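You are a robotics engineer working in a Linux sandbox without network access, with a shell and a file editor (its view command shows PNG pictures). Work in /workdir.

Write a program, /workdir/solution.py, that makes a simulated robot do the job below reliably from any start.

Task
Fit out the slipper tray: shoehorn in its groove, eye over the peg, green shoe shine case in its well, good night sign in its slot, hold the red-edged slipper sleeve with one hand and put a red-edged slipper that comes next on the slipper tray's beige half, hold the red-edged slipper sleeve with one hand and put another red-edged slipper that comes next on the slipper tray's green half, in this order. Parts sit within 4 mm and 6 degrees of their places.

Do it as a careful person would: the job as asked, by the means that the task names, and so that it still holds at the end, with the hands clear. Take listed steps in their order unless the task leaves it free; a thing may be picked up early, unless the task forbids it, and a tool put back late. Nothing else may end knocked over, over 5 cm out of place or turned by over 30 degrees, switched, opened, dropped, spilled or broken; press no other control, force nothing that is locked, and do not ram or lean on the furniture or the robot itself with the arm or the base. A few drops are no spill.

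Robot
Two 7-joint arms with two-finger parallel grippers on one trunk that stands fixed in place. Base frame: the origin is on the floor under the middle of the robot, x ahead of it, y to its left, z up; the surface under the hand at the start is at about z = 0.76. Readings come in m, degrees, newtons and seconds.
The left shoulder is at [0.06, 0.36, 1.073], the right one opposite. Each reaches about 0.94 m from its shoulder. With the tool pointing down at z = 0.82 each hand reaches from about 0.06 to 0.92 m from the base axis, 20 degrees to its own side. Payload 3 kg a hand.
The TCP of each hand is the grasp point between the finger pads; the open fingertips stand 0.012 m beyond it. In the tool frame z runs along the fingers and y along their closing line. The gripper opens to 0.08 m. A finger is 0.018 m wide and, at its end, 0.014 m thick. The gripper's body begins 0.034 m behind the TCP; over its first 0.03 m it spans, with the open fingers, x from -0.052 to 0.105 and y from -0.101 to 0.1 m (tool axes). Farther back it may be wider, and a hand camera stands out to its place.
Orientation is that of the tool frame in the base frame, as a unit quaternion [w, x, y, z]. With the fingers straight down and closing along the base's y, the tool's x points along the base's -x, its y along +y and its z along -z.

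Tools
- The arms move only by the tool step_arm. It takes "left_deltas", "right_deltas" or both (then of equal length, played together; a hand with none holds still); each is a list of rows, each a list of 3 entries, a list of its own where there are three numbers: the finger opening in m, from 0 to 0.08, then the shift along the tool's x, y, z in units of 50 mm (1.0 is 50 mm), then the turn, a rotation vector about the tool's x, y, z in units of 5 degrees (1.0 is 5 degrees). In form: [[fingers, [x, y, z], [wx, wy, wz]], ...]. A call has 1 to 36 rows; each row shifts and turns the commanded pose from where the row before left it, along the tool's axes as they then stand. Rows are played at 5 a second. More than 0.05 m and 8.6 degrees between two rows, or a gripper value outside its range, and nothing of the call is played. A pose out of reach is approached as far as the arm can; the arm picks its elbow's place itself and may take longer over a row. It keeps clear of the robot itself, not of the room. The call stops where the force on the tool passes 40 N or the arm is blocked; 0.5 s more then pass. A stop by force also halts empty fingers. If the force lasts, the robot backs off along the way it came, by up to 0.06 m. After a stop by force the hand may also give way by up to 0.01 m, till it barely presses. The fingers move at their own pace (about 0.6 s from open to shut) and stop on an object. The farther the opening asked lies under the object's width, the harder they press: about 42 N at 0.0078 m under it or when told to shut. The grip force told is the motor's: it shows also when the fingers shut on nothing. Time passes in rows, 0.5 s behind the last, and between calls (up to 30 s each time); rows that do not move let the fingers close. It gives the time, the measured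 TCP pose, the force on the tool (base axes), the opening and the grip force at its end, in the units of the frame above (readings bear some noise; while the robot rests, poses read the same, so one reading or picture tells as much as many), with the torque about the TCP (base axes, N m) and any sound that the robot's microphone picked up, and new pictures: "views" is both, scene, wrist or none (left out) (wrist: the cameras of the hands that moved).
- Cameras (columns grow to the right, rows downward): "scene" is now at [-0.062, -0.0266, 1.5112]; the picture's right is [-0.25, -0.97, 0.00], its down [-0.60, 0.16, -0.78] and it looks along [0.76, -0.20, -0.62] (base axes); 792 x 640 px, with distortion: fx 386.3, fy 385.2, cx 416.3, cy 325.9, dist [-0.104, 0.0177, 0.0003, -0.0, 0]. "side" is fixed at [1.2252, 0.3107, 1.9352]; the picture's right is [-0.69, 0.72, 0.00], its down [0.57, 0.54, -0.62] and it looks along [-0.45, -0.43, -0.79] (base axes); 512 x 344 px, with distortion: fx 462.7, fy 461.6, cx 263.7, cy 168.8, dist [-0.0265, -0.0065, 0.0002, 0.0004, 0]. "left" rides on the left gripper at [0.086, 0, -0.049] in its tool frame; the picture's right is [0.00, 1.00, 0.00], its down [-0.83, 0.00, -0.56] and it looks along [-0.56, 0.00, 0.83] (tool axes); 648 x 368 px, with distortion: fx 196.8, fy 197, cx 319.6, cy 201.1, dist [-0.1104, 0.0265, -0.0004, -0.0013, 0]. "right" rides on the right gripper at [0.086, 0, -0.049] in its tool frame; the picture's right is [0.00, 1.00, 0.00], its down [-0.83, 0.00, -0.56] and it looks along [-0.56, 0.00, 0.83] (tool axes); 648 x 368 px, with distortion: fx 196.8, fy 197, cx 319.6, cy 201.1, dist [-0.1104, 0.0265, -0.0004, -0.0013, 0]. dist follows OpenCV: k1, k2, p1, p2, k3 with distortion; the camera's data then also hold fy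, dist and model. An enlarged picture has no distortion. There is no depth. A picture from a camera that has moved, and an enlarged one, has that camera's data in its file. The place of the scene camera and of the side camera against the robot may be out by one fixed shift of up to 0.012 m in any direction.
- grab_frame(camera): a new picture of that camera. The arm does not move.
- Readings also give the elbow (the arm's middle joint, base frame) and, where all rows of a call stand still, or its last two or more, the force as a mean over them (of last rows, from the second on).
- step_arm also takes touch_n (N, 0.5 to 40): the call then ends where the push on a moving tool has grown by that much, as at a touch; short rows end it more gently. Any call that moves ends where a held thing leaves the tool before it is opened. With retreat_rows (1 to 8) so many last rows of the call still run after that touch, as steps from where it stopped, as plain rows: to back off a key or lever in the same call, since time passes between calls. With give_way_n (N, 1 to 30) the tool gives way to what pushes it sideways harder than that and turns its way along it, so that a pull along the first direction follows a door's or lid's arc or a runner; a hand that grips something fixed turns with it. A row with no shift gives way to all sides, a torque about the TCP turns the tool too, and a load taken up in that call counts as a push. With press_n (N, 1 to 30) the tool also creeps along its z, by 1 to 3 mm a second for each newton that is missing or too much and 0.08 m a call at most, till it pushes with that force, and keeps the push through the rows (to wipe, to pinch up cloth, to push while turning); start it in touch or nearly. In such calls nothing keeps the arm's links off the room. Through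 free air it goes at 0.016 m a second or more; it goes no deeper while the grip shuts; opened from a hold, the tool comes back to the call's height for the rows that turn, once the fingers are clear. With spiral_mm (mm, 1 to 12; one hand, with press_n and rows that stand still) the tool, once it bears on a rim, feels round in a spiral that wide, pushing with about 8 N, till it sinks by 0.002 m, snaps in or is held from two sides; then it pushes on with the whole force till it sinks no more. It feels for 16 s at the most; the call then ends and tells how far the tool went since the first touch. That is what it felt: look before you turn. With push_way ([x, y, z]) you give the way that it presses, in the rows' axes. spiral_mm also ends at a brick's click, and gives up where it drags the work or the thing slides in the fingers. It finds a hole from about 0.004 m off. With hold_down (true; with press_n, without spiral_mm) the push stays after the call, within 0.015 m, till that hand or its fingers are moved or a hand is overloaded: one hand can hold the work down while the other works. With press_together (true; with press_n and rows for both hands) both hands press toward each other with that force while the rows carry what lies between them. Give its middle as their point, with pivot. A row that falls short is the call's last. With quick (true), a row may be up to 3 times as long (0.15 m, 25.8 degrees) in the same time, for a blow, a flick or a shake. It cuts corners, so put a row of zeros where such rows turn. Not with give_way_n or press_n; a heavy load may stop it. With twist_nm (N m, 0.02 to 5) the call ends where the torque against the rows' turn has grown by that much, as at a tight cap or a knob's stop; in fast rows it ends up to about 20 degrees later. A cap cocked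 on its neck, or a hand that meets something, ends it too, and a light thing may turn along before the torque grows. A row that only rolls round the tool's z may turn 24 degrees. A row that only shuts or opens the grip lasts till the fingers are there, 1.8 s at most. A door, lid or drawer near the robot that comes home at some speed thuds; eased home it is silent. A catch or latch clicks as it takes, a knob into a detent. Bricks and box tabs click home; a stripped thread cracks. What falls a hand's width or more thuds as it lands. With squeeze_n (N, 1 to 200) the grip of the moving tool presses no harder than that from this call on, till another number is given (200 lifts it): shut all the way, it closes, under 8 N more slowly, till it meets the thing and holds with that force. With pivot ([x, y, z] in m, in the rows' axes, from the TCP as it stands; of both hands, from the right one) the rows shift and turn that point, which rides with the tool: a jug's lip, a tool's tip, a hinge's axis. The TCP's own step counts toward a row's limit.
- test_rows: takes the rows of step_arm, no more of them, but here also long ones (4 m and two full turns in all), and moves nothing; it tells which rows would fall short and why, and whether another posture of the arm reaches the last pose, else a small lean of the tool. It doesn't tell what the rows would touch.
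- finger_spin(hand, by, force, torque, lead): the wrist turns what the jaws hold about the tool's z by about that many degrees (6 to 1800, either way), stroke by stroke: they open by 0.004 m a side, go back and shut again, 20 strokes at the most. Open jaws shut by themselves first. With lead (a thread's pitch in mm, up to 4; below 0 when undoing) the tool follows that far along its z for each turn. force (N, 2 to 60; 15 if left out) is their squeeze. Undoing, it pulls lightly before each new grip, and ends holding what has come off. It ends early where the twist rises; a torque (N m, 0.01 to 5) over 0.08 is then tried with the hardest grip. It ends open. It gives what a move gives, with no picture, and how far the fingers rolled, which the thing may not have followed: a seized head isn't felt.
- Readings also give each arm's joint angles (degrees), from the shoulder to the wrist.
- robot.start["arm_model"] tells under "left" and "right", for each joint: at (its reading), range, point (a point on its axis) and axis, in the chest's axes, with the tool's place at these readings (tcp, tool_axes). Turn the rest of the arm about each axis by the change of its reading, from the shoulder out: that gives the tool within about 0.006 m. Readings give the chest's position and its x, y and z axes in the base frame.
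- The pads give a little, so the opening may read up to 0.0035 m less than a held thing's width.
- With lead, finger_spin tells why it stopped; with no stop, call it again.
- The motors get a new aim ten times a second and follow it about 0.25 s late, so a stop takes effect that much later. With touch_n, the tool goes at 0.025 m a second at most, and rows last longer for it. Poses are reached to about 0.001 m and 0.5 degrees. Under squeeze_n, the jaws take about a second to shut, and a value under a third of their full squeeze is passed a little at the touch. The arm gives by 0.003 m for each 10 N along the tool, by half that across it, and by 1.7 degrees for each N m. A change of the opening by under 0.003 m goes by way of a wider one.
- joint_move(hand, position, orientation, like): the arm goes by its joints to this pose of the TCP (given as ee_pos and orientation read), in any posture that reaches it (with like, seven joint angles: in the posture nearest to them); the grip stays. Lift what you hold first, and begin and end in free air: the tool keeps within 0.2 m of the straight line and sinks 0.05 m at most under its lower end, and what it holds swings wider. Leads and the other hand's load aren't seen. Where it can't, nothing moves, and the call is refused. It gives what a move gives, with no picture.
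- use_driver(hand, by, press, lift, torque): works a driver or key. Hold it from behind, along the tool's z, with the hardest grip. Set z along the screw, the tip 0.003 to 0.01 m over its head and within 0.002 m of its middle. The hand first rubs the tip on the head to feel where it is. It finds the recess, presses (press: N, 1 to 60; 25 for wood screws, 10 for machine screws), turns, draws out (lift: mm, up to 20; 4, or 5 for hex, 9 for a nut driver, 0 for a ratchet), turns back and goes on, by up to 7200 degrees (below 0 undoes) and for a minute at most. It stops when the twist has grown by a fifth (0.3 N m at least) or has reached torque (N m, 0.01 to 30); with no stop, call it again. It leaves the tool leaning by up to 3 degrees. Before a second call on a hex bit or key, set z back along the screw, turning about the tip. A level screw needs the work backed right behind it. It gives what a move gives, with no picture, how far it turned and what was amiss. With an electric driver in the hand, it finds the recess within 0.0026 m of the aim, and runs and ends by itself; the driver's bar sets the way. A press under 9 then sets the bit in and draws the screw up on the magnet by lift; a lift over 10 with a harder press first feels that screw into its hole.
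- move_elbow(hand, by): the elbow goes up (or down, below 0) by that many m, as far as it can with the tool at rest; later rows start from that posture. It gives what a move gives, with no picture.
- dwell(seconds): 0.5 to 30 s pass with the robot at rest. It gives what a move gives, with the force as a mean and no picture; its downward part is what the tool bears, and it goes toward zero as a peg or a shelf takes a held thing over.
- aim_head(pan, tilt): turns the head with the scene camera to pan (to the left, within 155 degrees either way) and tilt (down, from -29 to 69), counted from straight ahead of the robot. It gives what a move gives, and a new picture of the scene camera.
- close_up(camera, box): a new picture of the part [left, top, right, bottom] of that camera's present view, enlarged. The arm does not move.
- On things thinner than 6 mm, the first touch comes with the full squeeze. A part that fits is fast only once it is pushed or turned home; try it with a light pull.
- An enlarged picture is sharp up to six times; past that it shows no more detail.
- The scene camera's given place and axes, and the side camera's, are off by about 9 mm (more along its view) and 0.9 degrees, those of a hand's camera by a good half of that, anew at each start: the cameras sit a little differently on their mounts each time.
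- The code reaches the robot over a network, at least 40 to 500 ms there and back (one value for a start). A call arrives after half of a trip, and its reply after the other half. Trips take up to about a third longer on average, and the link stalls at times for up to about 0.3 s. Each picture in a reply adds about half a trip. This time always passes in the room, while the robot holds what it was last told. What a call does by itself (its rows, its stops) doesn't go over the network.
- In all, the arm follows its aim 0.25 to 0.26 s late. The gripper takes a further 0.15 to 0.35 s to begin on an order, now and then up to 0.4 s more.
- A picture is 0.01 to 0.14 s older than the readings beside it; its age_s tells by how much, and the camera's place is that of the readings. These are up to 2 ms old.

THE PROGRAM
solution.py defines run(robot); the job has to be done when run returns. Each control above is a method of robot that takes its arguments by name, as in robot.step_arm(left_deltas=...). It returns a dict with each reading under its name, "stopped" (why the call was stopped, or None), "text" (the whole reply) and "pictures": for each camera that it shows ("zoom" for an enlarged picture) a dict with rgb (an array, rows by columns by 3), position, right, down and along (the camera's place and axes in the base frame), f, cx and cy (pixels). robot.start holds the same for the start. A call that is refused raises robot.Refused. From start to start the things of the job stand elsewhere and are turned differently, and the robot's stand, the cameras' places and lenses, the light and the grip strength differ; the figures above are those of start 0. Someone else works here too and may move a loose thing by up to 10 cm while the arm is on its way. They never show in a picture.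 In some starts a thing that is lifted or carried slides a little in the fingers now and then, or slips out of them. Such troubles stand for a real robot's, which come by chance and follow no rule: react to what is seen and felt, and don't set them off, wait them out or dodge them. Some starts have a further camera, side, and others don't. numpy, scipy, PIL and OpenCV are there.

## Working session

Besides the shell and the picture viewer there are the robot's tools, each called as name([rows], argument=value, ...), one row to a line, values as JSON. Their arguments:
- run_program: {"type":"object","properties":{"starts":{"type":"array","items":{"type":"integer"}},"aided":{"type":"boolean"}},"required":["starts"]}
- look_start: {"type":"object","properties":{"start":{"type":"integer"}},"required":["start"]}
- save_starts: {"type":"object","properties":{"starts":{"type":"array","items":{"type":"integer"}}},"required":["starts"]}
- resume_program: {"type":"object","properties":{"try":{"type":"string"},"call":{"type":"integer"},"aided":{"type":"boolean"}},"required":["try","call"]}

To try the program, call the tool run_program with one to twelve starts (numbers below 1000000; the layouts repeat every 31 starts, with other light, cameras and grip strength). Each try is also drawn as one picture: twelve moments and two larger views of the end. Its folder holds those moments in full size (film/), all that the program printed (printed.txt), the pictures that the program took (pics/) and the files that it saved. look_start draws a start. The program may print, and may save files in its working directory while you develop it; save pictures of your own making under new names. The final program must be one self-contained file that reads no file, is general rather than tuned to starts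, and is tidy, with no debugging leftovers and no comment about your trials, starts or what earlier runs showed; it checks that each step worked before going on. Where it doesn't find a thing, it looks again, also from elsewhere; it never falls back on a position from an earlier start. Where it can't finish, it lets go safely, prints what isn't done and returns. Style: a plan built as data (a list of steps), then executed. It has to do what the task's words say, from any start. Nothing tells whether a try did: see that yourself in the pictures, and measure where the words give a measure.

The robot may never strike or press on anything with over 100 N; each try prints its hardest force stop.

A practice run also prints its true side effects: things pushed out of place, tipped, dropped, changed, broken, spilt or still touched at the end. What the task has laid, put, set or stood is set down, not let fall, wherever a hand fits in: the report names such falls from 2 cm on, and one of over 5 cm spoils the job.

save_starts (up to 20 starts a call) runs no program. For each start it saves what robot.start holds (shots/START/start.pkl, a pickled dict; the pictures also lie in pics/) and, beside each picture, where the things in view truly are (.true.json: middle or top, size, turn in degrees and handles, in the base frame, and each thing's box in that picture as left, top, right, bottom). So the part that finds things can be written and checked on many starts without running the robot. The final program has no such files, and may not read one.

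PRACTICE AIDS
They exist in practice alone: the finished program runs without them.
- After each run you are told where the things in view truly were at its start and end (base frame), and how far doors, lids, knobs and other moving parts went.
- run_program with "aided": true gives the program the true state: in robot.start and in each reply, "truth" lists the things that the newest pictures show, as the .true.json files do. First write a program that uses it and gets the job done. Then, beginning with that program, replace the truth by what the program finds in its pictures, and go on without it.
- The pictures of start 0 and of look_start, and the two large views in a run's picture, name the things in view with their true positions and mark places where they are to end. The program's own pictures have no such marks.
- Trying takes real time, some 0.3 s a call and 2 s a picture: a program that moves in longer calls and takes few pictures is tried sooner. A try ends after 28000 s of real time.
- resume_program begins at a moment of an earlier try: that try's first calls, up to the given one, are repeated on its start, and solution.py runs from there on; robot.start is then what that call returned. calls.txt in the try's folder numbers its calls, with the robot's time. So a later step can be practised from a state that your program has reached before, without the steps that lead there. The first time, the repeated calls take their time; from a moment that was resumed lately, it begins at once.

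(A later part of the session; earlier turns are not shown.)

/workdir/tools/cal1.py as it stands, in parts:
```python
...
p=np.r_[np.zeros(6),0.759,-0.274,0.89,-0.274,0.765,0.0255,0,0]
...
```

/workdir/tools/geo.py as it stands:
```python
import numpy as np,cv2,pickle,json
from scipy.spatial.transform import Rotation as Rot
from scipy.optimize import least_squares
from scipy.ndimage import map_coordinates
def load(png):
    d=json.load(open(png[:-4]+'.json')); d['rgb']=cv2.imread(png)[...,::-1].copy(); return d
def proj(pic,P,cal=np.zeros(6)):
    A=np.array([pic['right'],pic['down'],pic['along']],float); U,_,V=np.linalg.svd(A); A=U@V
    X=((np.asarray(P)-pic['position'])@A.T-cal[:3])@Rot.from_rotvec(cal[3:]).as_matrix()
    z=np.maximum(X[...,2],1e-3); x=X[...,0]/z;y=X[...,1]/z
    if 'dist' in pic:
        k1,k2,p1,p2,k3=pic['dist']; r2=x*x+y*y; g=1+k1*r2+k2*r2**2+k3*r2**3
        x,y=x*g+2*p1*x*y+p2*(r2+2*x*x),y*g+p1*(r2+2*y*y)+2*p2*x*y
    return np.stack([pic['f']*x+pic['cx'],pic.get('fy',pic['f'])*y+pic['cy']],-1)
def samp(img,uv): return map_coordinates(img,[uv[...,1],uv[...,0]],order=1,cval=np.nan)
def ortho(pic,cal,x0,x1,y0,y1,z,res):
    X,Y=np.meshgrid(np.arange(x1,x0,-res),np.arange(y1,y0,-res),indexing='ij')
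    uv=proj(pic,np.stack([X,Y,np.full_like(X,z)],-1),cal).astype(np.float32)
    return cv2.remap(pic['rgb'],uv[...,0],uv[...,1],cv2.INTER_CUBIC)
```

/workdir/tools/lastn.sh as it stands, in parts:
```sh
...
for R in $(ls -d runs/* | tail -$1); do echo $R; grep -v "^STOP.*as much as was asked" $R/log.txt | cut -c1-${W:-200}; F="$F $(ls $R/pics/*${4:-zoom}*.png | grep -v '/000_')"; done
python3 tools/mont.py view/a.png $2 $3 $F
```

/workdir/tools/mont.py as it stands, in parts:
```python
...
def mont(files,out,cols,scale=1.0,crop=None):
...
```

```bash
cd /workdir; sed -i "s/return np.stack(\[pic\['f'\]\*x+pic\['cx'\],pic.get('fy',pic\['f'\])\*y+pic\['cy'\]\],-1)/return np.stack([pic['f']*x+pic['cx'],pic.get('fy',pic['f'])*y+pic['cy']],-1)-0.5/" tools/geo.py; python3 tools/cal1.py | tail -1
cat > tools/tri.py <<'E'
import sys; sys.path.insert(0,'tools')
from geo import *
import glob
cal=np.load('view/cal18.npy')
L=lambda n:load(glob.glob(f'runs/005_start18/pics/{n:03d}_*.png')[0])
def tri(name,obs,z=None):
    O=[(L(n),np.array(uv)-off) for n,off,uv in obs]
    f=lambda p:np.concatenate([(proj(a,p if z is None else np.r_[p[:2],z],cal)-b)*197/a['f'] for a,b in O])
    r=least_squares(f,[0.85,-0.1,0.77]); print(name,np.round(r.x-[0.826,-0.275,0.76],4),np.round(abs(r.fun).max(),2))
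tri('bar far in',[(17,(1296,0),(1472,233)),(23,(1296,372),(1433,642)),(42,(648,0),(868,263)),(35,(0,1488),(143,1632))])
tri('bar far out',[(17,(1296,0),(1604,272)),(23,(1296,372),(1632,657)),(42,(648,0),(1043,262)),(35,(0,1488),(236,1743))])
tri('groove far in',[(17,(1296,0),(1508,223)),(23,(1296,372),(1494,636)),(42,(648,0),(890,244)),(35,(0,1488),(208,1649))])
tri('groove far out',[(17,(1296,0),(1593,248)),(23,(1296,372),(1630,644)),(42,(648,0),(1022,243)),(35,(0,1488),(268,1724))])
tri('peg base',[(17,(1296,0),(1586,192)),(23,(1296,372),(1579,585)),(42,(648,0),(956,188)),(35,(0,1488),(325,1665))])
tri('peg top',[(17,(1296,0),(1589,251)),(23,(1296,372),(1583,666)),(42,(648,0),(956,260)),(35,(0,1488),(287,1729)),(28,(1296,744),(1511,1041))])
for n,uv in [('well a',(980,83)),('well b',(1104,165)),('well c',(845,357)),('well d',(735,300)),('bar a',(1007,16)),('bar b',(1176,141))]: tri(n,[(16,(648,0),uv)],0.778)
for n,uv in [('gr a',(939,472)),('gr b',(1258,561))]: tri(n,[(22,(648,372),uv)],0.778)
tri('slot blk near r',[(24,(0,744),(128,925)),(29,(0,1116),(104,1327))])
tri('slot blk far l',[(24,(0,744),(560,972)),(29,(0,1116),(492,1348))])
tri('slot near r',[(24,(0,744),(168,932)),(29,(0,1116),(136,1336))])
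tri('slot far l',[(24,(0,744),(532,966)),(29,(0,1116),(470,1341))])
E
python3 tools/tri.py
```

```text
  1.1378e-01 -7.4000e-04]
bar far in [0.1341 0.1522 0.0196] 0.61
bar far out [0.1349 0.2041 0.0195] 0.41
groove far in [0.1221 0.1607 0.0196] 2.79
groove far out [0.1243 0.1971 0.0184] 2.26
peg base [0.1043 0.1781 0.0124] 0.26
peg top [0.1037 0.1777 0.0299] 0.43
well a [-0.1238  0.1616  0.01  ] 0.0
well b [-0.1245  0.1987  0.01  ] 0.0
well c [-0.0614  0.1974  0.01  ] 0.0
well d [-0.0615  0.1617  0.01  ] 0.0
bar a [-0.1346  0.1542  0.01  ] 0.0
bar b [-0.1349  0.2054  0.01  ] 0.0
gr a [-0.045   0.1612  0.01  ] 0.0
gr b [-0.0449  0.2002  0.01  ] 0.0
slot blk near r [ 0.1365 -0.0421  0.0163] 0.04
slot blk far l [0.1548 0.0415 0.0159] 0.1
slot near r [ 0.1394 -0.036   0.0169] 0.55
slot far l [0.1497 0.0359 0.016 ] 0.06
```

```bash
cd /workdir; cat >> tools/geo.py <<'E'
def seg(a,b,n=14):
    t=np.linspace(0.1,0.9,n)[:,None]; a=np.array(a,float);b=np.array(b,float); return np.c_[a+(b-a)*t,np.tile((b-a)/np.linalg.norm(b-a),(n,1))]
def rect(x0,x1,y0,y1,z,n=14): return np.vstack([seg((x0,y0,z),(x1,y0,z),n),seg((x1,y0,z),(x1,y1,z),n),seg((x1,y1,z),(x0,y1,z),n),seg((x0,y1,z),(x0,y0,z),n)])
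def edgefit(pics,model,p,cal,widths=(6,4,3,2),minstr=2.5,fit_cal=False):
    p=np.array(p,float); ims=[cv2.GaussianBlur(a['rgb'].astype(np.float32),(0,0),0.8) for a in pics]
    for w in widths:
        M=model(p); obs=[]
        for pic,im in zip(pics,ims):
            u=proj(pic,M[:,:3],cal); t=proj(pic,M[:,:3]+1e-4*M[:,3:],cal)-u; t/=np.linalg.norm(t,axis=1)[:,None]+1e-12; n=t[:,::-1]*[1,-1]
            ww=w*max(1,pic['f']/500); s=np.arange(-ww-1,ww+1.01,0.5); uv=u[:,None]+n[:,None]*s[None,:,None]
            v=np.stack([sum(samp(im[...,c],uv+t[:,None]*k) for k in(-2,0,2))/3 for c in range(3)],-1)
            g=np.linalg.norm(v[:,2:]-v[:,:-2],axis=-1); ok=~np.isnan(g).any(1); g=np.nan_to_num(g); j=g.argmax(1); ok&=(j>0)&(j<g.shape[1]-1)&(g.max(1)>minstr)&(((M[:,:3]-pic['position'])@pic['along'])>0.03)
            i=np.where(ok)[0]; j=j[i]; a,b,c=g[i,j-1],g[i,j],g[i,j+1]; d=s[1:-1][j]+0.25*(a-c)/(a-2*b+c-1e-9)
            obs.append((i,u[i]+n[i]*d[:,None],n[i]))
        p0=p.copy()
        def res(p):
            M=model(p); return np.concatenate([((proj(pic,M[i,:3],cal)-q)*n).sum(1)*min(1,500/pic['f']) for pic,(i,q,n) in zip(pics,obs)]+[(p-p0)*20])
        r=least_squares(res,p,loss='cauchy',f_scale=0.5,x_scale='jac'); p=r.x
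    return p,np.median(abs(r.fun))
def draw(pic,M,cal,gain=1):
    im=np.clip(pic['rgb'][...,::-1]*float(gain),0,255).astype(np.uint8).copy()
    for u in proj(pic,M[:,:3],cal):
        if abs(u).max()<3000: cv2.circle(im,(int(round(u[0]*16)),int(round(u[1]*16))),14,(0,255,255),-1,cv2.LINE_AA,4)
    return im
E
cat > tools/fit_tray.py <<'E'
import sys; sys.path.insert(0,'tools')
from geo import *; from mont import mont
import glob
np.set_printoptions(suppress=True,linewidth=200)
cal=np.load('view/cal18.npy')
L=lambda n:load(glob.glob(f'runs/005_start18/pics/{n:03d}_*.png')[0])
O=np.r_[0.8261,-0.275,0.76,0,0,0]
def m1(p): return O+np.vstack([rect(*p[0:4],p[4]),rect(*p[5:9],p[4]),rect(*p[9:13],p[4])])
pics=[L(n) for n in (16,17,22,23,28,34,35,41,42,47,51)]
p,e=edgefit(pics,m1,[-.135,.135,.152,.204,.02,-.124,-.062,.160,.196,-.046,.124,.159,.197],cal,minstr=1.2); print(np.round(p*1e3,1),e)
def m2(p): return O+np.vstack([rect(*p[0:4],p[4]),rect(*p[5:9],p[4])])
pics2=[L(n) for n in (24,29,36,47,51)]
p2,e=edgefit(pics2,m2,[.137,.152,-.042,.042,.017,.141,.148,-.036,.036],cal,widths=(3,2,2),minstr=1.2); print(np.round(p2*1e3,1),e)
mont([draw(a,m1(p),cal,2) for a in [pics[i] for i in (0,2,3,5,7,8)]]+[draw(a,m2(p2),cal,2) for a in pics2[:3]],'view/a.png',3)
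E
python3 tools/fit_tray.py
```

```text
[-134.5  135.3  151.9  204.2   19.5 -124.   -61.8  159.7  195.9  -45.9  122.   159.   196.8] 0.24373842253458503
[141.  153.3 -42.2  41.7  16.8 141.  146.5 -36.1  35.5] 0.10460121732172695
```

View /workdir/view/a.png

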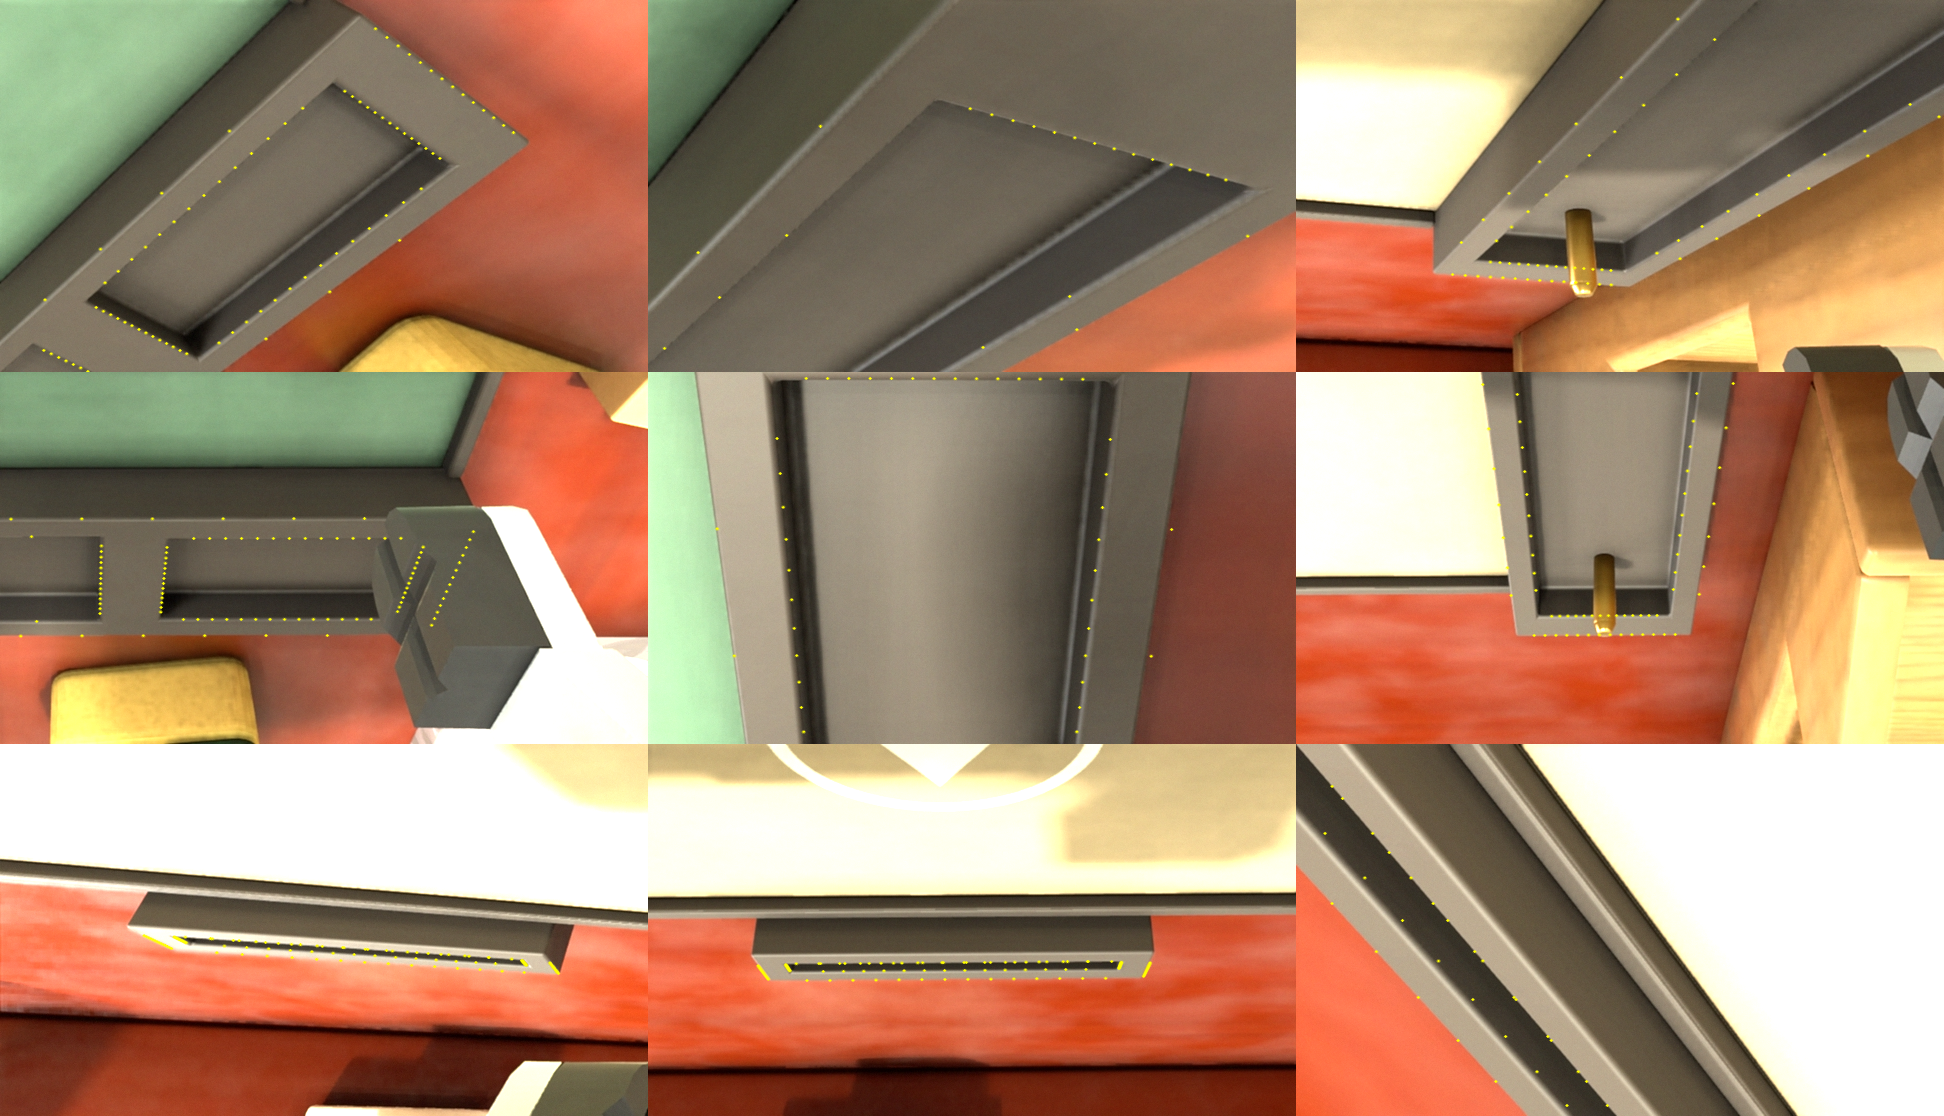

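```bash
cd /workdir
cat > tools/kin.py <<'E'
import numpy as np,pickle,json,glob
from scipy.spatial.transform import Rotation as Rot
from scipy.optimize import least_squares
np.set_printoptions(suppress=True,linewidth=200,precision=3)
AM=pickle.load(open('shots/0/start.pkl','rb'))['arm_model']
def Rz(a): return Rot.from_euler('z',a,degrees=True).as_matrix()
def Rx(a): return Rot.from_euler('x',a,degrees=True).as_matrix()
def Ry(a): return Rot.from_euler('y',a,degrees=True).as_matrix()
DOWN=np.diag([-1.,1.,-1.])
def fk(h,q,pts=False):
    m=AM[h]; R=np.eye(3); t=np.array([0,0,1.073]); P=[];A=[]
    for a,p,d in zip(m['axis'],m['point'],np.radians(np.array(q)-m['at'])):
        a=np.array(a)/np.linalg.norm(a); P.append(R@p+t); A.append(R@a)
        K=np.array([[0,-a[2],a[1]],[a[2],0,-a[0]],[-a[1],a[0],0]]); Ri=np.eye(3)+np.sin(d)*K+(1-np.cos(d))*K@K
        t=t+R@(p-Ri@p); R=R@Ri
    out=R@m['tcp']+t, R@np.array(m['tool_axes']).T
    return out+(np.array(P),np.array(A)) if pts else out
def ik(h,p,R,q0,margin=4,w=2e-4):
    lo,hi=np.array(AM[h]['range']).T; lo=lo+margin;hi=hi-margin; lo[3]=max(lo[3],30)
    q0=np.clip(q0,lo+1e-3,hi-1e-3)
    def f(q):
        a,b=fk(h,q); return np.r_[(a-p)*100,Rot.from_matrix(b@R.T).as_rotvec()*30,(q-q0)*w]
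    r=least_squares(f,q0,bounds=(lo,hi),max_nfev=80); return r.x,np.linalg.norm(r.fun[:6])
def layout(s):
    T={}
    for f in glob.glob(f'shots/{s}/pics/*.true.json'):
        for t in json.load(open(f))['things']: T[t['name']]=t
    return T
E
cat > tools/k1.py <<'E'
import sys; sys.path.insert(0,'tools')
from kin import *
for ty in (-0.15,-0.3):
  for th in (35,45):
    q,e=ik('right',np.array([0.93,ty-0.025,0.808]),Ry(-th)@Rz(180)@DOWN,[10,70,0,50,0,20,-170]); print('slot',ty,th,q,round(e,2), fk('right',q,1)[2][3:5,2])
  for th in (0,15,25,30):
    q,e=ik('right',np.array([0.832,ty+0.153,0.787]),Ry(-th)@Rz(180)@DOWN,[10,70,0,50,0,20,-170]); print('horn',ty,th,q,round(e,2))
for s in range(0,31,2):
    t=layout(s)['good night sign']; c=np.array(t['centre']); c[2]=0.808
    for th in (40,):
        R=Rz(t['yaw']+90)@Ry(-th)@Rz(180)@DOWN
        for q0 in ([30,30,0,120,0,-10,-150],[0,50,50,120,60,10,-150],[50,50,-50,120,-60,10,-150]):
            q,e=ik('right',c,R,q0); print(s,c[:2],t['yaw'],q.round(),round(e,2),end=' | ')
        print()
E
python3 tools/k1.py
```

```text
slot -0.15 35 [  15.783   80.425   -8.029   38.984   -3.665   26.974 -160.384] 0.0 [1.045 0.93 ]
slot -0.15 45 [  20.001   78.407  -16.008   49.395   -1.578   10.026 -155.696] 0.0 [1.059 0.898]
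horn -0.15 0 [  25.186   80.145   -0.016   30.       0.008   65.595 -154.811] 4.22
horn -0.15 15 [  28.526   82.248   -7.123   30.      -0.022   53.915 -151.599] 0.71
horn -0.15 25 [  30.277   73.743   -7.67    49.382   -8.109   35.325 -144.72 ] 0.0
horn -0.15 30 [  30.765   71.578   -8.279   55.365  -14.406   27.631 -138.752] 0.0
slot -0.3 35 [   3.127   71.2     -1.418   56.507   -1.477   17.347 -175.629] 0.0 [1.097 0.927]
slot -0.3 45 [   3.911   71.52    -3.014   61.706   -2.299    1.877 -173.591] 0.0 [1.095 0.893]
horn -0.3 0 [  15.348   76.862    0.202   35.596   -0.221   67.543 -164.514] 0.0
horn -0.3 15 [  18.302   61.809   -3.489   68.392   -2.21    35.504 -161.314] 0.0
horn -0.3 25 [  22.384   59.611   -8.564   77.621   -2.323   19.368 -158.383] 0.0
horn -0.3 30 [  23.362   59.418  -10.097   80.711   -6.566   11.972 -153.526] 0.0
0 [ 0.598 -0.147] -112.0 [  82.   51.  -48.  133.   22.   -6. -130.] 0.0 | 0 [ 0.598 -0.147] -112.0 [  83.   53.  -46.  129.   50.   -4. -154.] 0.0 | 0 [ 0.598 -0.147] -112.0 [ 80.  49. -55. 133. -26.  -6. -88.] 0.0 | 
2 [ 0.625 -0.091] -75.0 [  44.   40.  -17.  129.    5.  -26. -165.] 0.0 | 2 [ 0.625 -0.091] -75.0 [  26.   40.    8.  126.   32.  -29. -199.] 0.0 | 2 [ 0.625 -0.091] -75.0 [  60.   47.  -40.  127.  -27.  -28. -126.] 0.0 | 
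4 [0.591 0.003] -80.0 [  69.   46.  -28.  123.   24.  -17. -161.] 0.0 | 4 [0.591 0.003] -80.0 [  59.   44.  -12.  116.   58.  -20. -199.] 0.0 | 4 [0.591 0.003] -80.0 [  77.   50.  -47.  122.  -30.  -17. -106.] 0.0 | 
6 [ 0.655 -0.009] -90.0 [  70.   53.  -38.  113.   10.   -6. -138.] 0.0 | 6 [ 0.655 -0.009] -90.0 [  72.   55.  -36.  110.   39.   -5. -163.] 0.0 | 6 [ 0.655 -0.009] -90.0 [  68.   52.  -41.  112.  -24.   -6. -107.] 0.0 | 
8 [ 0.618 -0.133] -100.0 [  70.   46.  -38.  130.   23.  -15. -147.] 0.0 | 8 [ 0.618 -0.133] -100.0 [  64.   45.  -28.  125.   53.  -17. -177.] 0.0 | 8 [ 0.618 -0.133] -100.0 [  74.   49.  -51.  131.  -17.  -15. -108.] 0.0 | 
10 [ 0.595 -0.111] -66.0 [  27.   35.   -2.  135.    0.  -29. -178.] 0.86 | 10 [ 0.595 -0.111] -66.0 [  27.   35.   -2.  135.    0.  -29. -178.] 0.86 | 10 [ 0.595 -0.111] -66.0 [  27.   35.   -2.  135.    0.  -29. -178.] 0.86 | 
12 [ 0.643 -0.226] -94.0 [  41.   40.  -23.  133.   12.  -26. -161.] 0.0 | 12 [ 0.643 -0.226] -94.0 [  27.   38.   -4.  131.   32.  -29. -185.] 0.0 | 12 [ 0.643 -0.226] -94.0 [  57.   47.  -46.  132.  -22.  -27. -121.] 0.0 | 
14 [ 0.614 -0.085] -103.0 [  80.   51.  -46.  126.   19.   -7. -133.] 0.0 | 14 [ 0.614 -0.085] -103.0 [  81.   54.  -43.  123.   47.   -5. -157.] 0.0 | 14 [ 0.614 -0.085] -103.0 [ 78.  50. -51. 126. -25.  -6. -94.] 0.0 | 
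16 [0.647 0.009] -103.0 [  79.   57.  -46.  109.    5.    6. -116.] 0.0 | 16 [0.647 0.009] -103.0 [  84.   63.  -49.  108.   30.    8. -135.] 0.0 | 16 [0.647 0.009] -103.0 [ 72.  52. -42. 108. -23.   8. -95.] 0.0 | 
18 [ 0.638 -0.186] -106.0 [  64.   47.  -38.  130.   26.  -14. -148.] 0.0 | 18 [ 0.638 -0.186] -106.0 [  59.   46.  -29.  124.   56.  -16. -179.] 0.0 | 18 [ 0.638 -0.186] -106.0 [  69.   50.  -51.  131.  -18.  -14. -107.] 0.0 | 
20 [0.611 0.011] -92.0 [  80.   53.  -43.  118.   13.   -5. -133.] 0.0 | 20 [0.611 0.011] -92.0 [  83.   56.  -42.  115.   40.   -3. -157.] 0.0 | 20 [0.611 0.011] -92.0 [  77.   51.  -45.  117.  -23.   -5. -101.] 0.0 | 
22 [ 0.623 -0.01 ] -68.0 [  49.   43.  -16.  121.    2.  -22. -164.] 0.0 | 22 [ 0.623 -0.01 ] -68.0 [  34.   43.    7.  117.   37.  -24. -205.] 0.0 | 22 [ 0.623 -0.01 ] -68.0 [  61.   48.  -36.  119.  -31.  -23. -125.] 0.0 | 
24 [ 0.611 -0.098] -68.0 [  33.   38.   -7.  132.    0.  -29. -173.] 0.09 | 24 [ 0.611 -0.098] -68.0 [  33.   38.   -7.  132.    0.  -29. -173.] 0.09 | 24 [ 0.611 -0.098] -68.0 [  33.   38.   -7.  132.   -0.  -29. -173.] 0.09 | 
26 [ 0.633 -0.054] -85.0 [  63.   46.  -30.  123.   15.  -17. -154.] 0.0 | 26 [ 0.633 -0.054] -85.0 [  55.   45.  -16.  118.   48.  -19. -189.] 0.0 | 26 [ 0.633 -0.054] -85.0 [  69.   50.  -45.  121.  -27.  -17. -111.] 0.0 | 
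28 [ 0.65  -0.008] -92.0 [  73.   53.  -40.  114.   11.   -5. -135.] 0.0 | 28 [ 0.65  -0.008] -92.0 [  75.   56.  -39.  111.   38.   -3. -159.] 0.0 | 28 [ 0.65  -0.008] -92.0 [  69.   52.  -42.  113.  -24.   -5. -105.] 0.0 | 
30 [ 0.636 -0.086] -91.0 [  65.   47.  -33.  125.   17.  -16. -151.] 0.0 | 30 [ 0.636 -0.086] -91.0 [  57.   45.  -19.  118.   54.  -18. -190.] 0.0 | 30 [ 0.636 -0.086] -91.0 [  69.   50.  -46.  124.  -21.  -16. -112.] 0.0 | 
```

```bash
cd /workdir && ls && cat lib0.py
```

```text
exp1.py
lib0.py
pics
runs
shots
solution.py
start0
tools
view
import numpy as np, cv2, pickle, json
from scipy.spatial.transform import Rotation as Rot
_LOG=open('log.txt','w')
def log(*a): print(*a,file=_LOG,flush=True)
def qR(q): return Rot.from_quat([q[1],q[2],q[3],q[0]]).as_matrix()
def Rz(a): return Rot.from_euler('z',a,degrees=True).as_matrix()
def Rx(a): return Rot.from_euler('x',a,degrees=True).as_matrix()
def Ry(a): return Rot.from_euler('y',a,degrees=True).as_matrix()
DOWN=np.diag([-1.,1.,-1.])
HANDS=('left','right')
class Bot:
    def __init__(s,robot):
        s.r=robot; s.st=robot.start; s.grip={h:(min(0.08,s.st[h+'_grip_width']) if s.st[h+'_grip_force']<3 else 0.) for h in HANDS}
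        s.cmd={h:s.pose(h) for h in HANDS}; s.scenepic=None
    def pose(s,h): return np.array(s.st[h+'_ee_pos']),qR(s.st[h+'_orientation'])
    def upd(s,res):
        if 'left_ee_pos' in res: s.st=res
        return res
    def rows(s,h,way,step=0.04,ang=7.):
        p,R=s.cmd[h]; out=[]
        for (p1,R1) in way:
            p1=np.array(p1,float); rv=Rot.from_matrix(R.T@R1).as_rotvec()
            n=max(1,int(np.ceil(max(np.linalg.norm(p1-p)/step,np.degrees(np.linalg.norm(rv))/ang))))
            for i in range(n):
                Ri=R@Rot.from_rotvec(rv*i/n).as_matrix()
                out.append([s.grip[h],(Ri.T@(p1-p)/n/0.05).tolist(),(np.degrees(rv)/n/5).tolist()])
            p,R=p1,R1
        s.cmd[h]=(p,R)
        return out
    def go(s,h,p,R=None,step=0.04,ang=7.,**k):
        return s.play({h:s.rows(h,[(p,s.cmd[h][1] if R is None else R)],step,ang)},**k)
    def by(s,h,d,**k): return s.go(h,s.cmd[h][0]+np.array(d),**k)
    def go2(s,L,Rr,step=0.04,**k):
        return s.play({'left':s.rows('left',L,step),'right':s.rows('right',Rr,step)},**k)
    def play(s,rows,**k):
        n=max(len(r) for r in rows.values())
        for h in rows: rows[h]=rows[h]+[[s.grip[h],[0,0,0],[0,0,0]]]*(n-len(rows[h]))
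        for i in range(0,n,36):
            res=s.upd(s.r.step_arm(**{h+'_deltas':r[i:i+36] for h,r in rows.items()},**k))
            if res['stopped']: log('STOP',res['stopped']); break
        for h in rows:
            if res['stopped'] or 'press_n' in k or np.linalg.norm(s.pose(h)[0]-s.cmd[h][0])>0.006: s.cmd[h]=(s.pose(h)[0],s.cmd[h][1] if Rot.from_matrix(s.cmd[h][1].T@s.pose(h)[1]).magnitude()<0.02 else s.pose(h)[1])
        return res
    def fingers(s,h,w,n=1,**k):
        s.grip[h]=w
        return s.play({h:[[w,[0,0,0],[0,0,0]]]*n},**k)
    def show(s,h,tag=''):
        p,R=s.pose(h); log(tag,h[0],'t',s.st['clock'],np.round(p,4),np.round(Rot.from_matrix(R@DOWN.T).as_euler('zyx',degrees=True),0),'F',s.st[h+'_wrist_force'],'w',s.st[h+'_grip_width'],s.st[h+'_grip_force'])
    def head(s,pan,tilt):
        r=s.upd(s.r.aim_head(pan=pan,tilt=tilt)); s.scenepic=r['pictures']['scene']; return r
    def zoom(s,P,half=90,cam='scene'):
        pic=s.scenepic if cam=='scene' and s.scenepic else s.r.start['pictures'].get(cam) or s.r.grab_frame(camera=cam)['pictures'][cam]
        v=np.array(P)-pic['position']; z=v@pic['along']; u=pic['cx']+pic['f']*(v@pic['right'])/z; w=pic['cy']+pic['f']*(v@pic['down'])/z
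        return s.r.close_up(camera=cam,box=[int(u-half),int(w-half*.7),int(u+half),int(w+half*.7)])
def keep(res,name):
    pickle.dump({k:v for k,v in res.items() if k!='text'},open(name+'.pkl','wb'))
def tr(res,*names):
    for t in res.get('truth') or []:
        if any(n in t["name"] for n in names) and "grey" not in t["name"] and t["name"]!="slipper sleeve":
            log('    ',t['name'][-7:],t.get('centre',t.get('top')),' '.join('%d,%d,%d'%tuple(np.round(np.array(c)*1000)) for c in t.get('corners',[])),t.get('top_z',''),t.get('yaw',''),t.get('tilt',''))
STARTS={0: [0.5639, 0.1439, 1.024], 1: [0.6487, 0.1872, 1.0798], 2: [0.5452, 0.1144, 1.0099], 3: [0.5639, 0.1882, 1.0637], 4: [0.6002, 0.2948, 1.0173], 5: [0.6477, 0.2606, 1.0553], 6: [0.5085, 0.2461, 1.0665], 7: [0.5055, 0.2348, 1.0813], 8: [0.6837, 0.1416, 1.0325], 9: [0.5227, 0.0965, 1.0496], 10: [0.5853, 0.1362, 1.0886], 11: [0.4091, 0.035, 1.0487], 12: [0.5164, 0.1412, 0.9964], 13: [0.407, 0.0537, 1.0593], 14: [0.6292, 0.2648, 1.0649], 15: [0.6061, 0.2641, 1.028], 16: [0.4903, 0.1879, 1.033], 17: [0.6441, 0.2493, 1.0353], 18: [0.6164, 0.1959, 0.9954], 19: [0.5576, 0.1916, 1.0612], 20: [0.5656, 0.3108, 1.0004], 21: [0.5131, 0.1788, 1.094], 22: [0.6076, 0.2075, 1.1009], 23: [0.5171, 0.0963, 0.9987], 24: [0.6452, 0.2226, 1.0931], 25: [0.6265, 0.1401, 1.0661], 26: [0.5409, 0.161, 1.0894], 27: [0.5113, 0.1743, 1.0059], 28: [0.5196, 0.2782, 1.1043], 29: [0.505, 0.2065, 1.1029], 30: [0.4874, 0.1769, 1.0442]}
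def which(robot): return min(STARTS,key=lambda s:np.linalg.norm(np.array(STARTS[s])-robot.start["left_ee_pos"]))
def thing(res,name,k=0):
    L=sorted([t for t in res["truth"] if t["name"]==name],key=lambda t:-t.get("centre",t.get("top"))[2]); return L[k] if L else None
```

```bash
cd /workdir && cat tools/geo.py tools/kin.py tools/lastn.sh tools/last.sh tools/mont.py; cat exp1.py
```

```text
import numpy as np,cv2,pickle,json
from scipy.spatial.transform import Rotation as Rot
from scipy.optimize import least_squares
from scipy.ndimage import map_coordinates
def load(png):
    d=json.load(open(png[:-4]+'.json')); d['rgb']=cv2.imread(png)[...,::-1].copy(); return d
def proj(pic,P,cal=np.zeros(6)):
    A=np.array([pic['right'],pic['down'],pic['along']],float); U,_,V=np.linalg.svd(A); A=U@V
    X=((np.asarray(P)-pic['position'])@A.T-cal[:3])@Rot.from_rotvec(cal[3:]).as_matrix()
    z=np.maximum(X[...,2],1e-3); x=X[...,0]/z;y=X[...,1]/z
    if 'dist' in pic:
        k1,k2,p1,p2,k3=pic['dist']; r2=x*x+y*y; g=1+k1*r2+k2*r2**2+k3*r2**3
        x,y=x*g+2*p1*x*y+p2*(r2+2*x*x),y*g+p1*(r2+2*y*y)+2*p2*x*y
    return np.stack([pic['f']*x+pic['cx'],pic.get('fy',pic['f'])*y+pic['cy']],-1)-0.5
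def samp(img,uv): return map_coordinates(img,[uv[...,1],uv[...,0]],order=1,cval=np.nan)
def ortho(pic,cal,x0,x1,y0,y1,z,res):
    X,Y=np.meshgrid(np.arange(x1,x0,-res),np.arange(y1,y0,-res),indexing='ij')
    uv=proj(pic,np.stack([X,Y,np.full_like(X,z)],-1),cal).astype(np.float32)
    return cv2.remap(pic['rgb'],uv[...,0],uv[...,1],cv2.INTER_CUBIC)
def seg(a,b,n=14):
    t=np.linspace(0.1,0.9,n)[:,None]; a=np.array(a,float);b=np.array(b,float); return np.c_[a+(b-a)*t,np.tile((b-a)/np.linalg.norm(b-a),(n,1))]
def rect(x0,x1,y0,y1,z,n=14): return np.vstack([seg((x0,y0,z),(x1,y0,z),n),seg((x1,y0,z),(x1,y1,z),n),seg((x1,y1,z),(x0,y1,z),n),seg((x0,y1,z),(x0,y0,z),n)])
def edgefit(pics,model,p,cal,widths=(6,4,3,2),minstr=2.5,fit_cal=False):
    p=np.array(p,float); ims=[cv2.GaussianBlur(a['rgb'].astype(np.float32),(0,0),0.8) for a in pics]
    for w in widths:
        M=model(p); obs=[]
        for pic,im in zip(pics,ims):
            u=proj(pic,M[:,:3],cal); t=proj(pic,M[:,:3]+1e-4*M[:,3:],cal)-u; t/=np.linalg.norm(t,axis=1)[:,None]+1e-12; n=t[:,::-1]*[1,-1]
            ww=w*max(1,pic['f']/500); s=np.arange(-ww-1,ww+1.01,0.5); uv=u[:,None]+n[:,None]*s[None,:,None]
            v=np.stack([sum(samp(im[...,c],uv+t[:,None]*k) for k in(-2,0,2))/3 for c in range(3)],-1)
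            g=np.linalg.norm(v[:,2:]-v[:,:-2],axis=-1); ok=~np.isnan(g).any(1); g=np.nan_to_num(g); j=g.argmax(1); ok&=(j>0)&(j<g.shape[1]-1)&(g.max(1)>minstr)&(((M[:,:3]-pic['position'])@pic['along'])>0.03)
            i=np.where(ok)[0]; j=j[i]; a,b,c=g[i,j-1],g[i,j],g[i,j+1]; d=s[1:-1][j]+0.25*(a-c)/(a-2*b+c-1e-9)
            obs.append((i,u[i]+n[i]*d[:,None],n[i]))
        p0=p.copy()
        def res(p):
            M=model(p); return np.concatenate([((proj(pic,M[i,:3],cal)-q)*n).sum(1)*min(1,500/pic['f']) for pic,(i,q,n) in zip(pics,obs)]+[(p-p0)*20])
        r=least_squares(res,p,loss='cauchy',f_scale=0.5,x_scale='jac'); p=r.x
    return p,np.median(abs(r.fun))
def draw(pic,M,cal,gain=1):
    im=np.clip(pic['rgb'][...,::-1]*float(gain),0,255).astype(np.uint8).copy()
    for u in proj(pic,M[:,:3],cal):
        if abs(u).max()<3000: cv2.circle(im,(int(round(u[0]*16)),int(round(u[1]*16))),14,(0,255,255),-1,cv2.LINE_AA,4)
    return im
import numpy as np,pickle,json,glob
from scipy.spatial.transform import Rotation as Rot
from scipy.optimize import least_squares
np.set_printoptions(suppress=True,linewidth=200,precision=3)
AM=pickle.load(open('shots/0/start.pkl','rb'))['arm_model']
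def Rz(a): return Rot.from_euler('z',a,degrees=True).as_matrix()
def Rx(a): return Rot.from_euler('x',a,degrees=True).as_matrix()
def Ry(a): return Rot.from_euler('y',a,degrees=True).as_matrix()
DOWN=np.diag([-1.,1.,-1.])
def fk(h,q,pts=False):
    m=AM[h]; R=np.eye(3); t=np.array([0,0,1.073]); P=[];A=[]
    for a,p,d in zip(m['axis'],m['point'],np.radians(np.array(q)-m['at'])):
        a=np.array(a)/np.linalg.norm(a); P.append(R@p+t); A.append(R@a)
        K=np.array([[0,-a[2],a[1]],[a[2],0,-a[0]],[-a[1],a[0],0]]); Ri=np.eye(3)+np.sin(d)*K+(1-np.cos(d))*K@K
        t=t+R@(p-Ri@p); R=R@Ri
    out=R@m['tcp']+t, R@np.array(m['tool_axes']).T
    return out+(np.array(P),np.array(A)) if pts else out
def ik(h,p,R,q0,margin=4,w=2e-4):
    lo,hi=np.array(AM[h]['range']).T; lo=lo+margin;hi=hi-margin; lo[3]=max(lo[3],30)
    q0=np.clip(q0,lo+1e-3,hi-1e-3)
    def f(q):
        a,b=fk(h,q); return np.r_[(a-p)*100,Rot.from_matrix(b@R.T).as_rotvec()*30,(q-q0)*w]
    r=least_squares(f,q0,bounds=(lo,hi),max_nfev=80); return r.x,np.linalg.norm(r.fun[:6])
def layout(s):
    T={}
    for f in glob.glob(f'shots/{s}/pics/*.true.json'):
        for t in json.load(open(f))['things']: T[t['name']]=t
    return T
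#!/bin/bash
# usage: lastn.sh n cols scale pattern
F=""
for R in $(ls -d runs/* | tail -$1); do echo $R; grep -v "^STOP.*as much as was asked" $R/log.txt | cut -c1-${W:-200}; F="$F $(ls $R/pics/*${4:-zoom}*.png | grep -v '/000_')"; done
python3 tools/mont.py view/a.png $2 $3 $F
#!/bin/bash
# usage: last.sh cols scale [from to]
R=$(ls -d runs/* | tail -1); echo $R
cut -c1-${W:-230} $R/log.txt
F=$(ls $R/pics/*.png | grep -v '/000_' | sed -n ${3:-1},${4:-99}p)
python3 tools/mont.py view/a.png ${1:-3} ${2:-1.0} $F
import sys,cv2,numpy as np
def mont(files,out,cols,scale=1.0,crop=None):
    ims=[]
    for f in files:
        im=cv2.imread(f) if isinstance(f,str) else f
        if crop: im=im[crop[1]:crop[3],crop[0]:crop[2]]
        im=cv2.resize(im,None,fx=scale,fy=scale,interpolation=cv2.INTER_CUBIC if scale>1 else cv2.INTER_AREA)
        if isinstance(f,str): cv2.putText(im,f[-32:],(3,12),0,0.4,(0,255,255),1)
        ims.append(im)
    h=max(i.shape[0] for i in ims);w=max(i.shape[1] for i in ims)
    rows=(len(ims)+cols-1)//cols
    M=np.zeros((rows*h,cols*w,3),np.uint8)
    for k,i in enumerate(ims): M[k//cols*h:k//cols*h+i.shape[0],k%cols*w:k%cols*w+i.shape[1]]=i
    cv2.imwrite(out,M)
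if __name__=='__main__':
    mont(sys.argv[4:],sys.argv[1],int(sys.argv[2]),float(sys.argv[3]))
def run(robot):
    b=Bot(robot); s=which(robot)
    y0=thing(robot.start,'red-edged slipper sleeve')['centre'][1]-0.154
    V={0:((0.59,0.28),-90,0.03,6),1:((0.59,0.28),-90,0.045,6),2:((0.59,0.31),0,0.05,8),3:((0.53,0.265),-90,0.05,6)}[s]
    (x,y),a,w,F=V; log(V)
    R=Rz(a)@DOWN; c=np.array([x,y0+y,0])
    b.grip['left']=w
    b.go2([(c+[0,0,0.9],R),(c+[0,0,0.805],R)],[((0.45,-0.45,1.05),DOWN)])
    b.head(10,48)
    def look(tag):
        r=b.zoom((0.59,y0+0.17,0.86),120); b.show('left',tag); tr(r,'red-edged')
    r=b.go('left',c+[0,0,0.768],touch_n=3); r=b.fingers('left',w,4,press_n=F)
    r=b.fingers('left',0.0,6,press_n=F)
    b.by('left',(0,0,0.08),step=0.015); look('lift')
    for d in (0.06,0.05,0.05):
        b.by('left',(0,0,d),step=0.015); b.fingers('left',0,4); look('lift')
```

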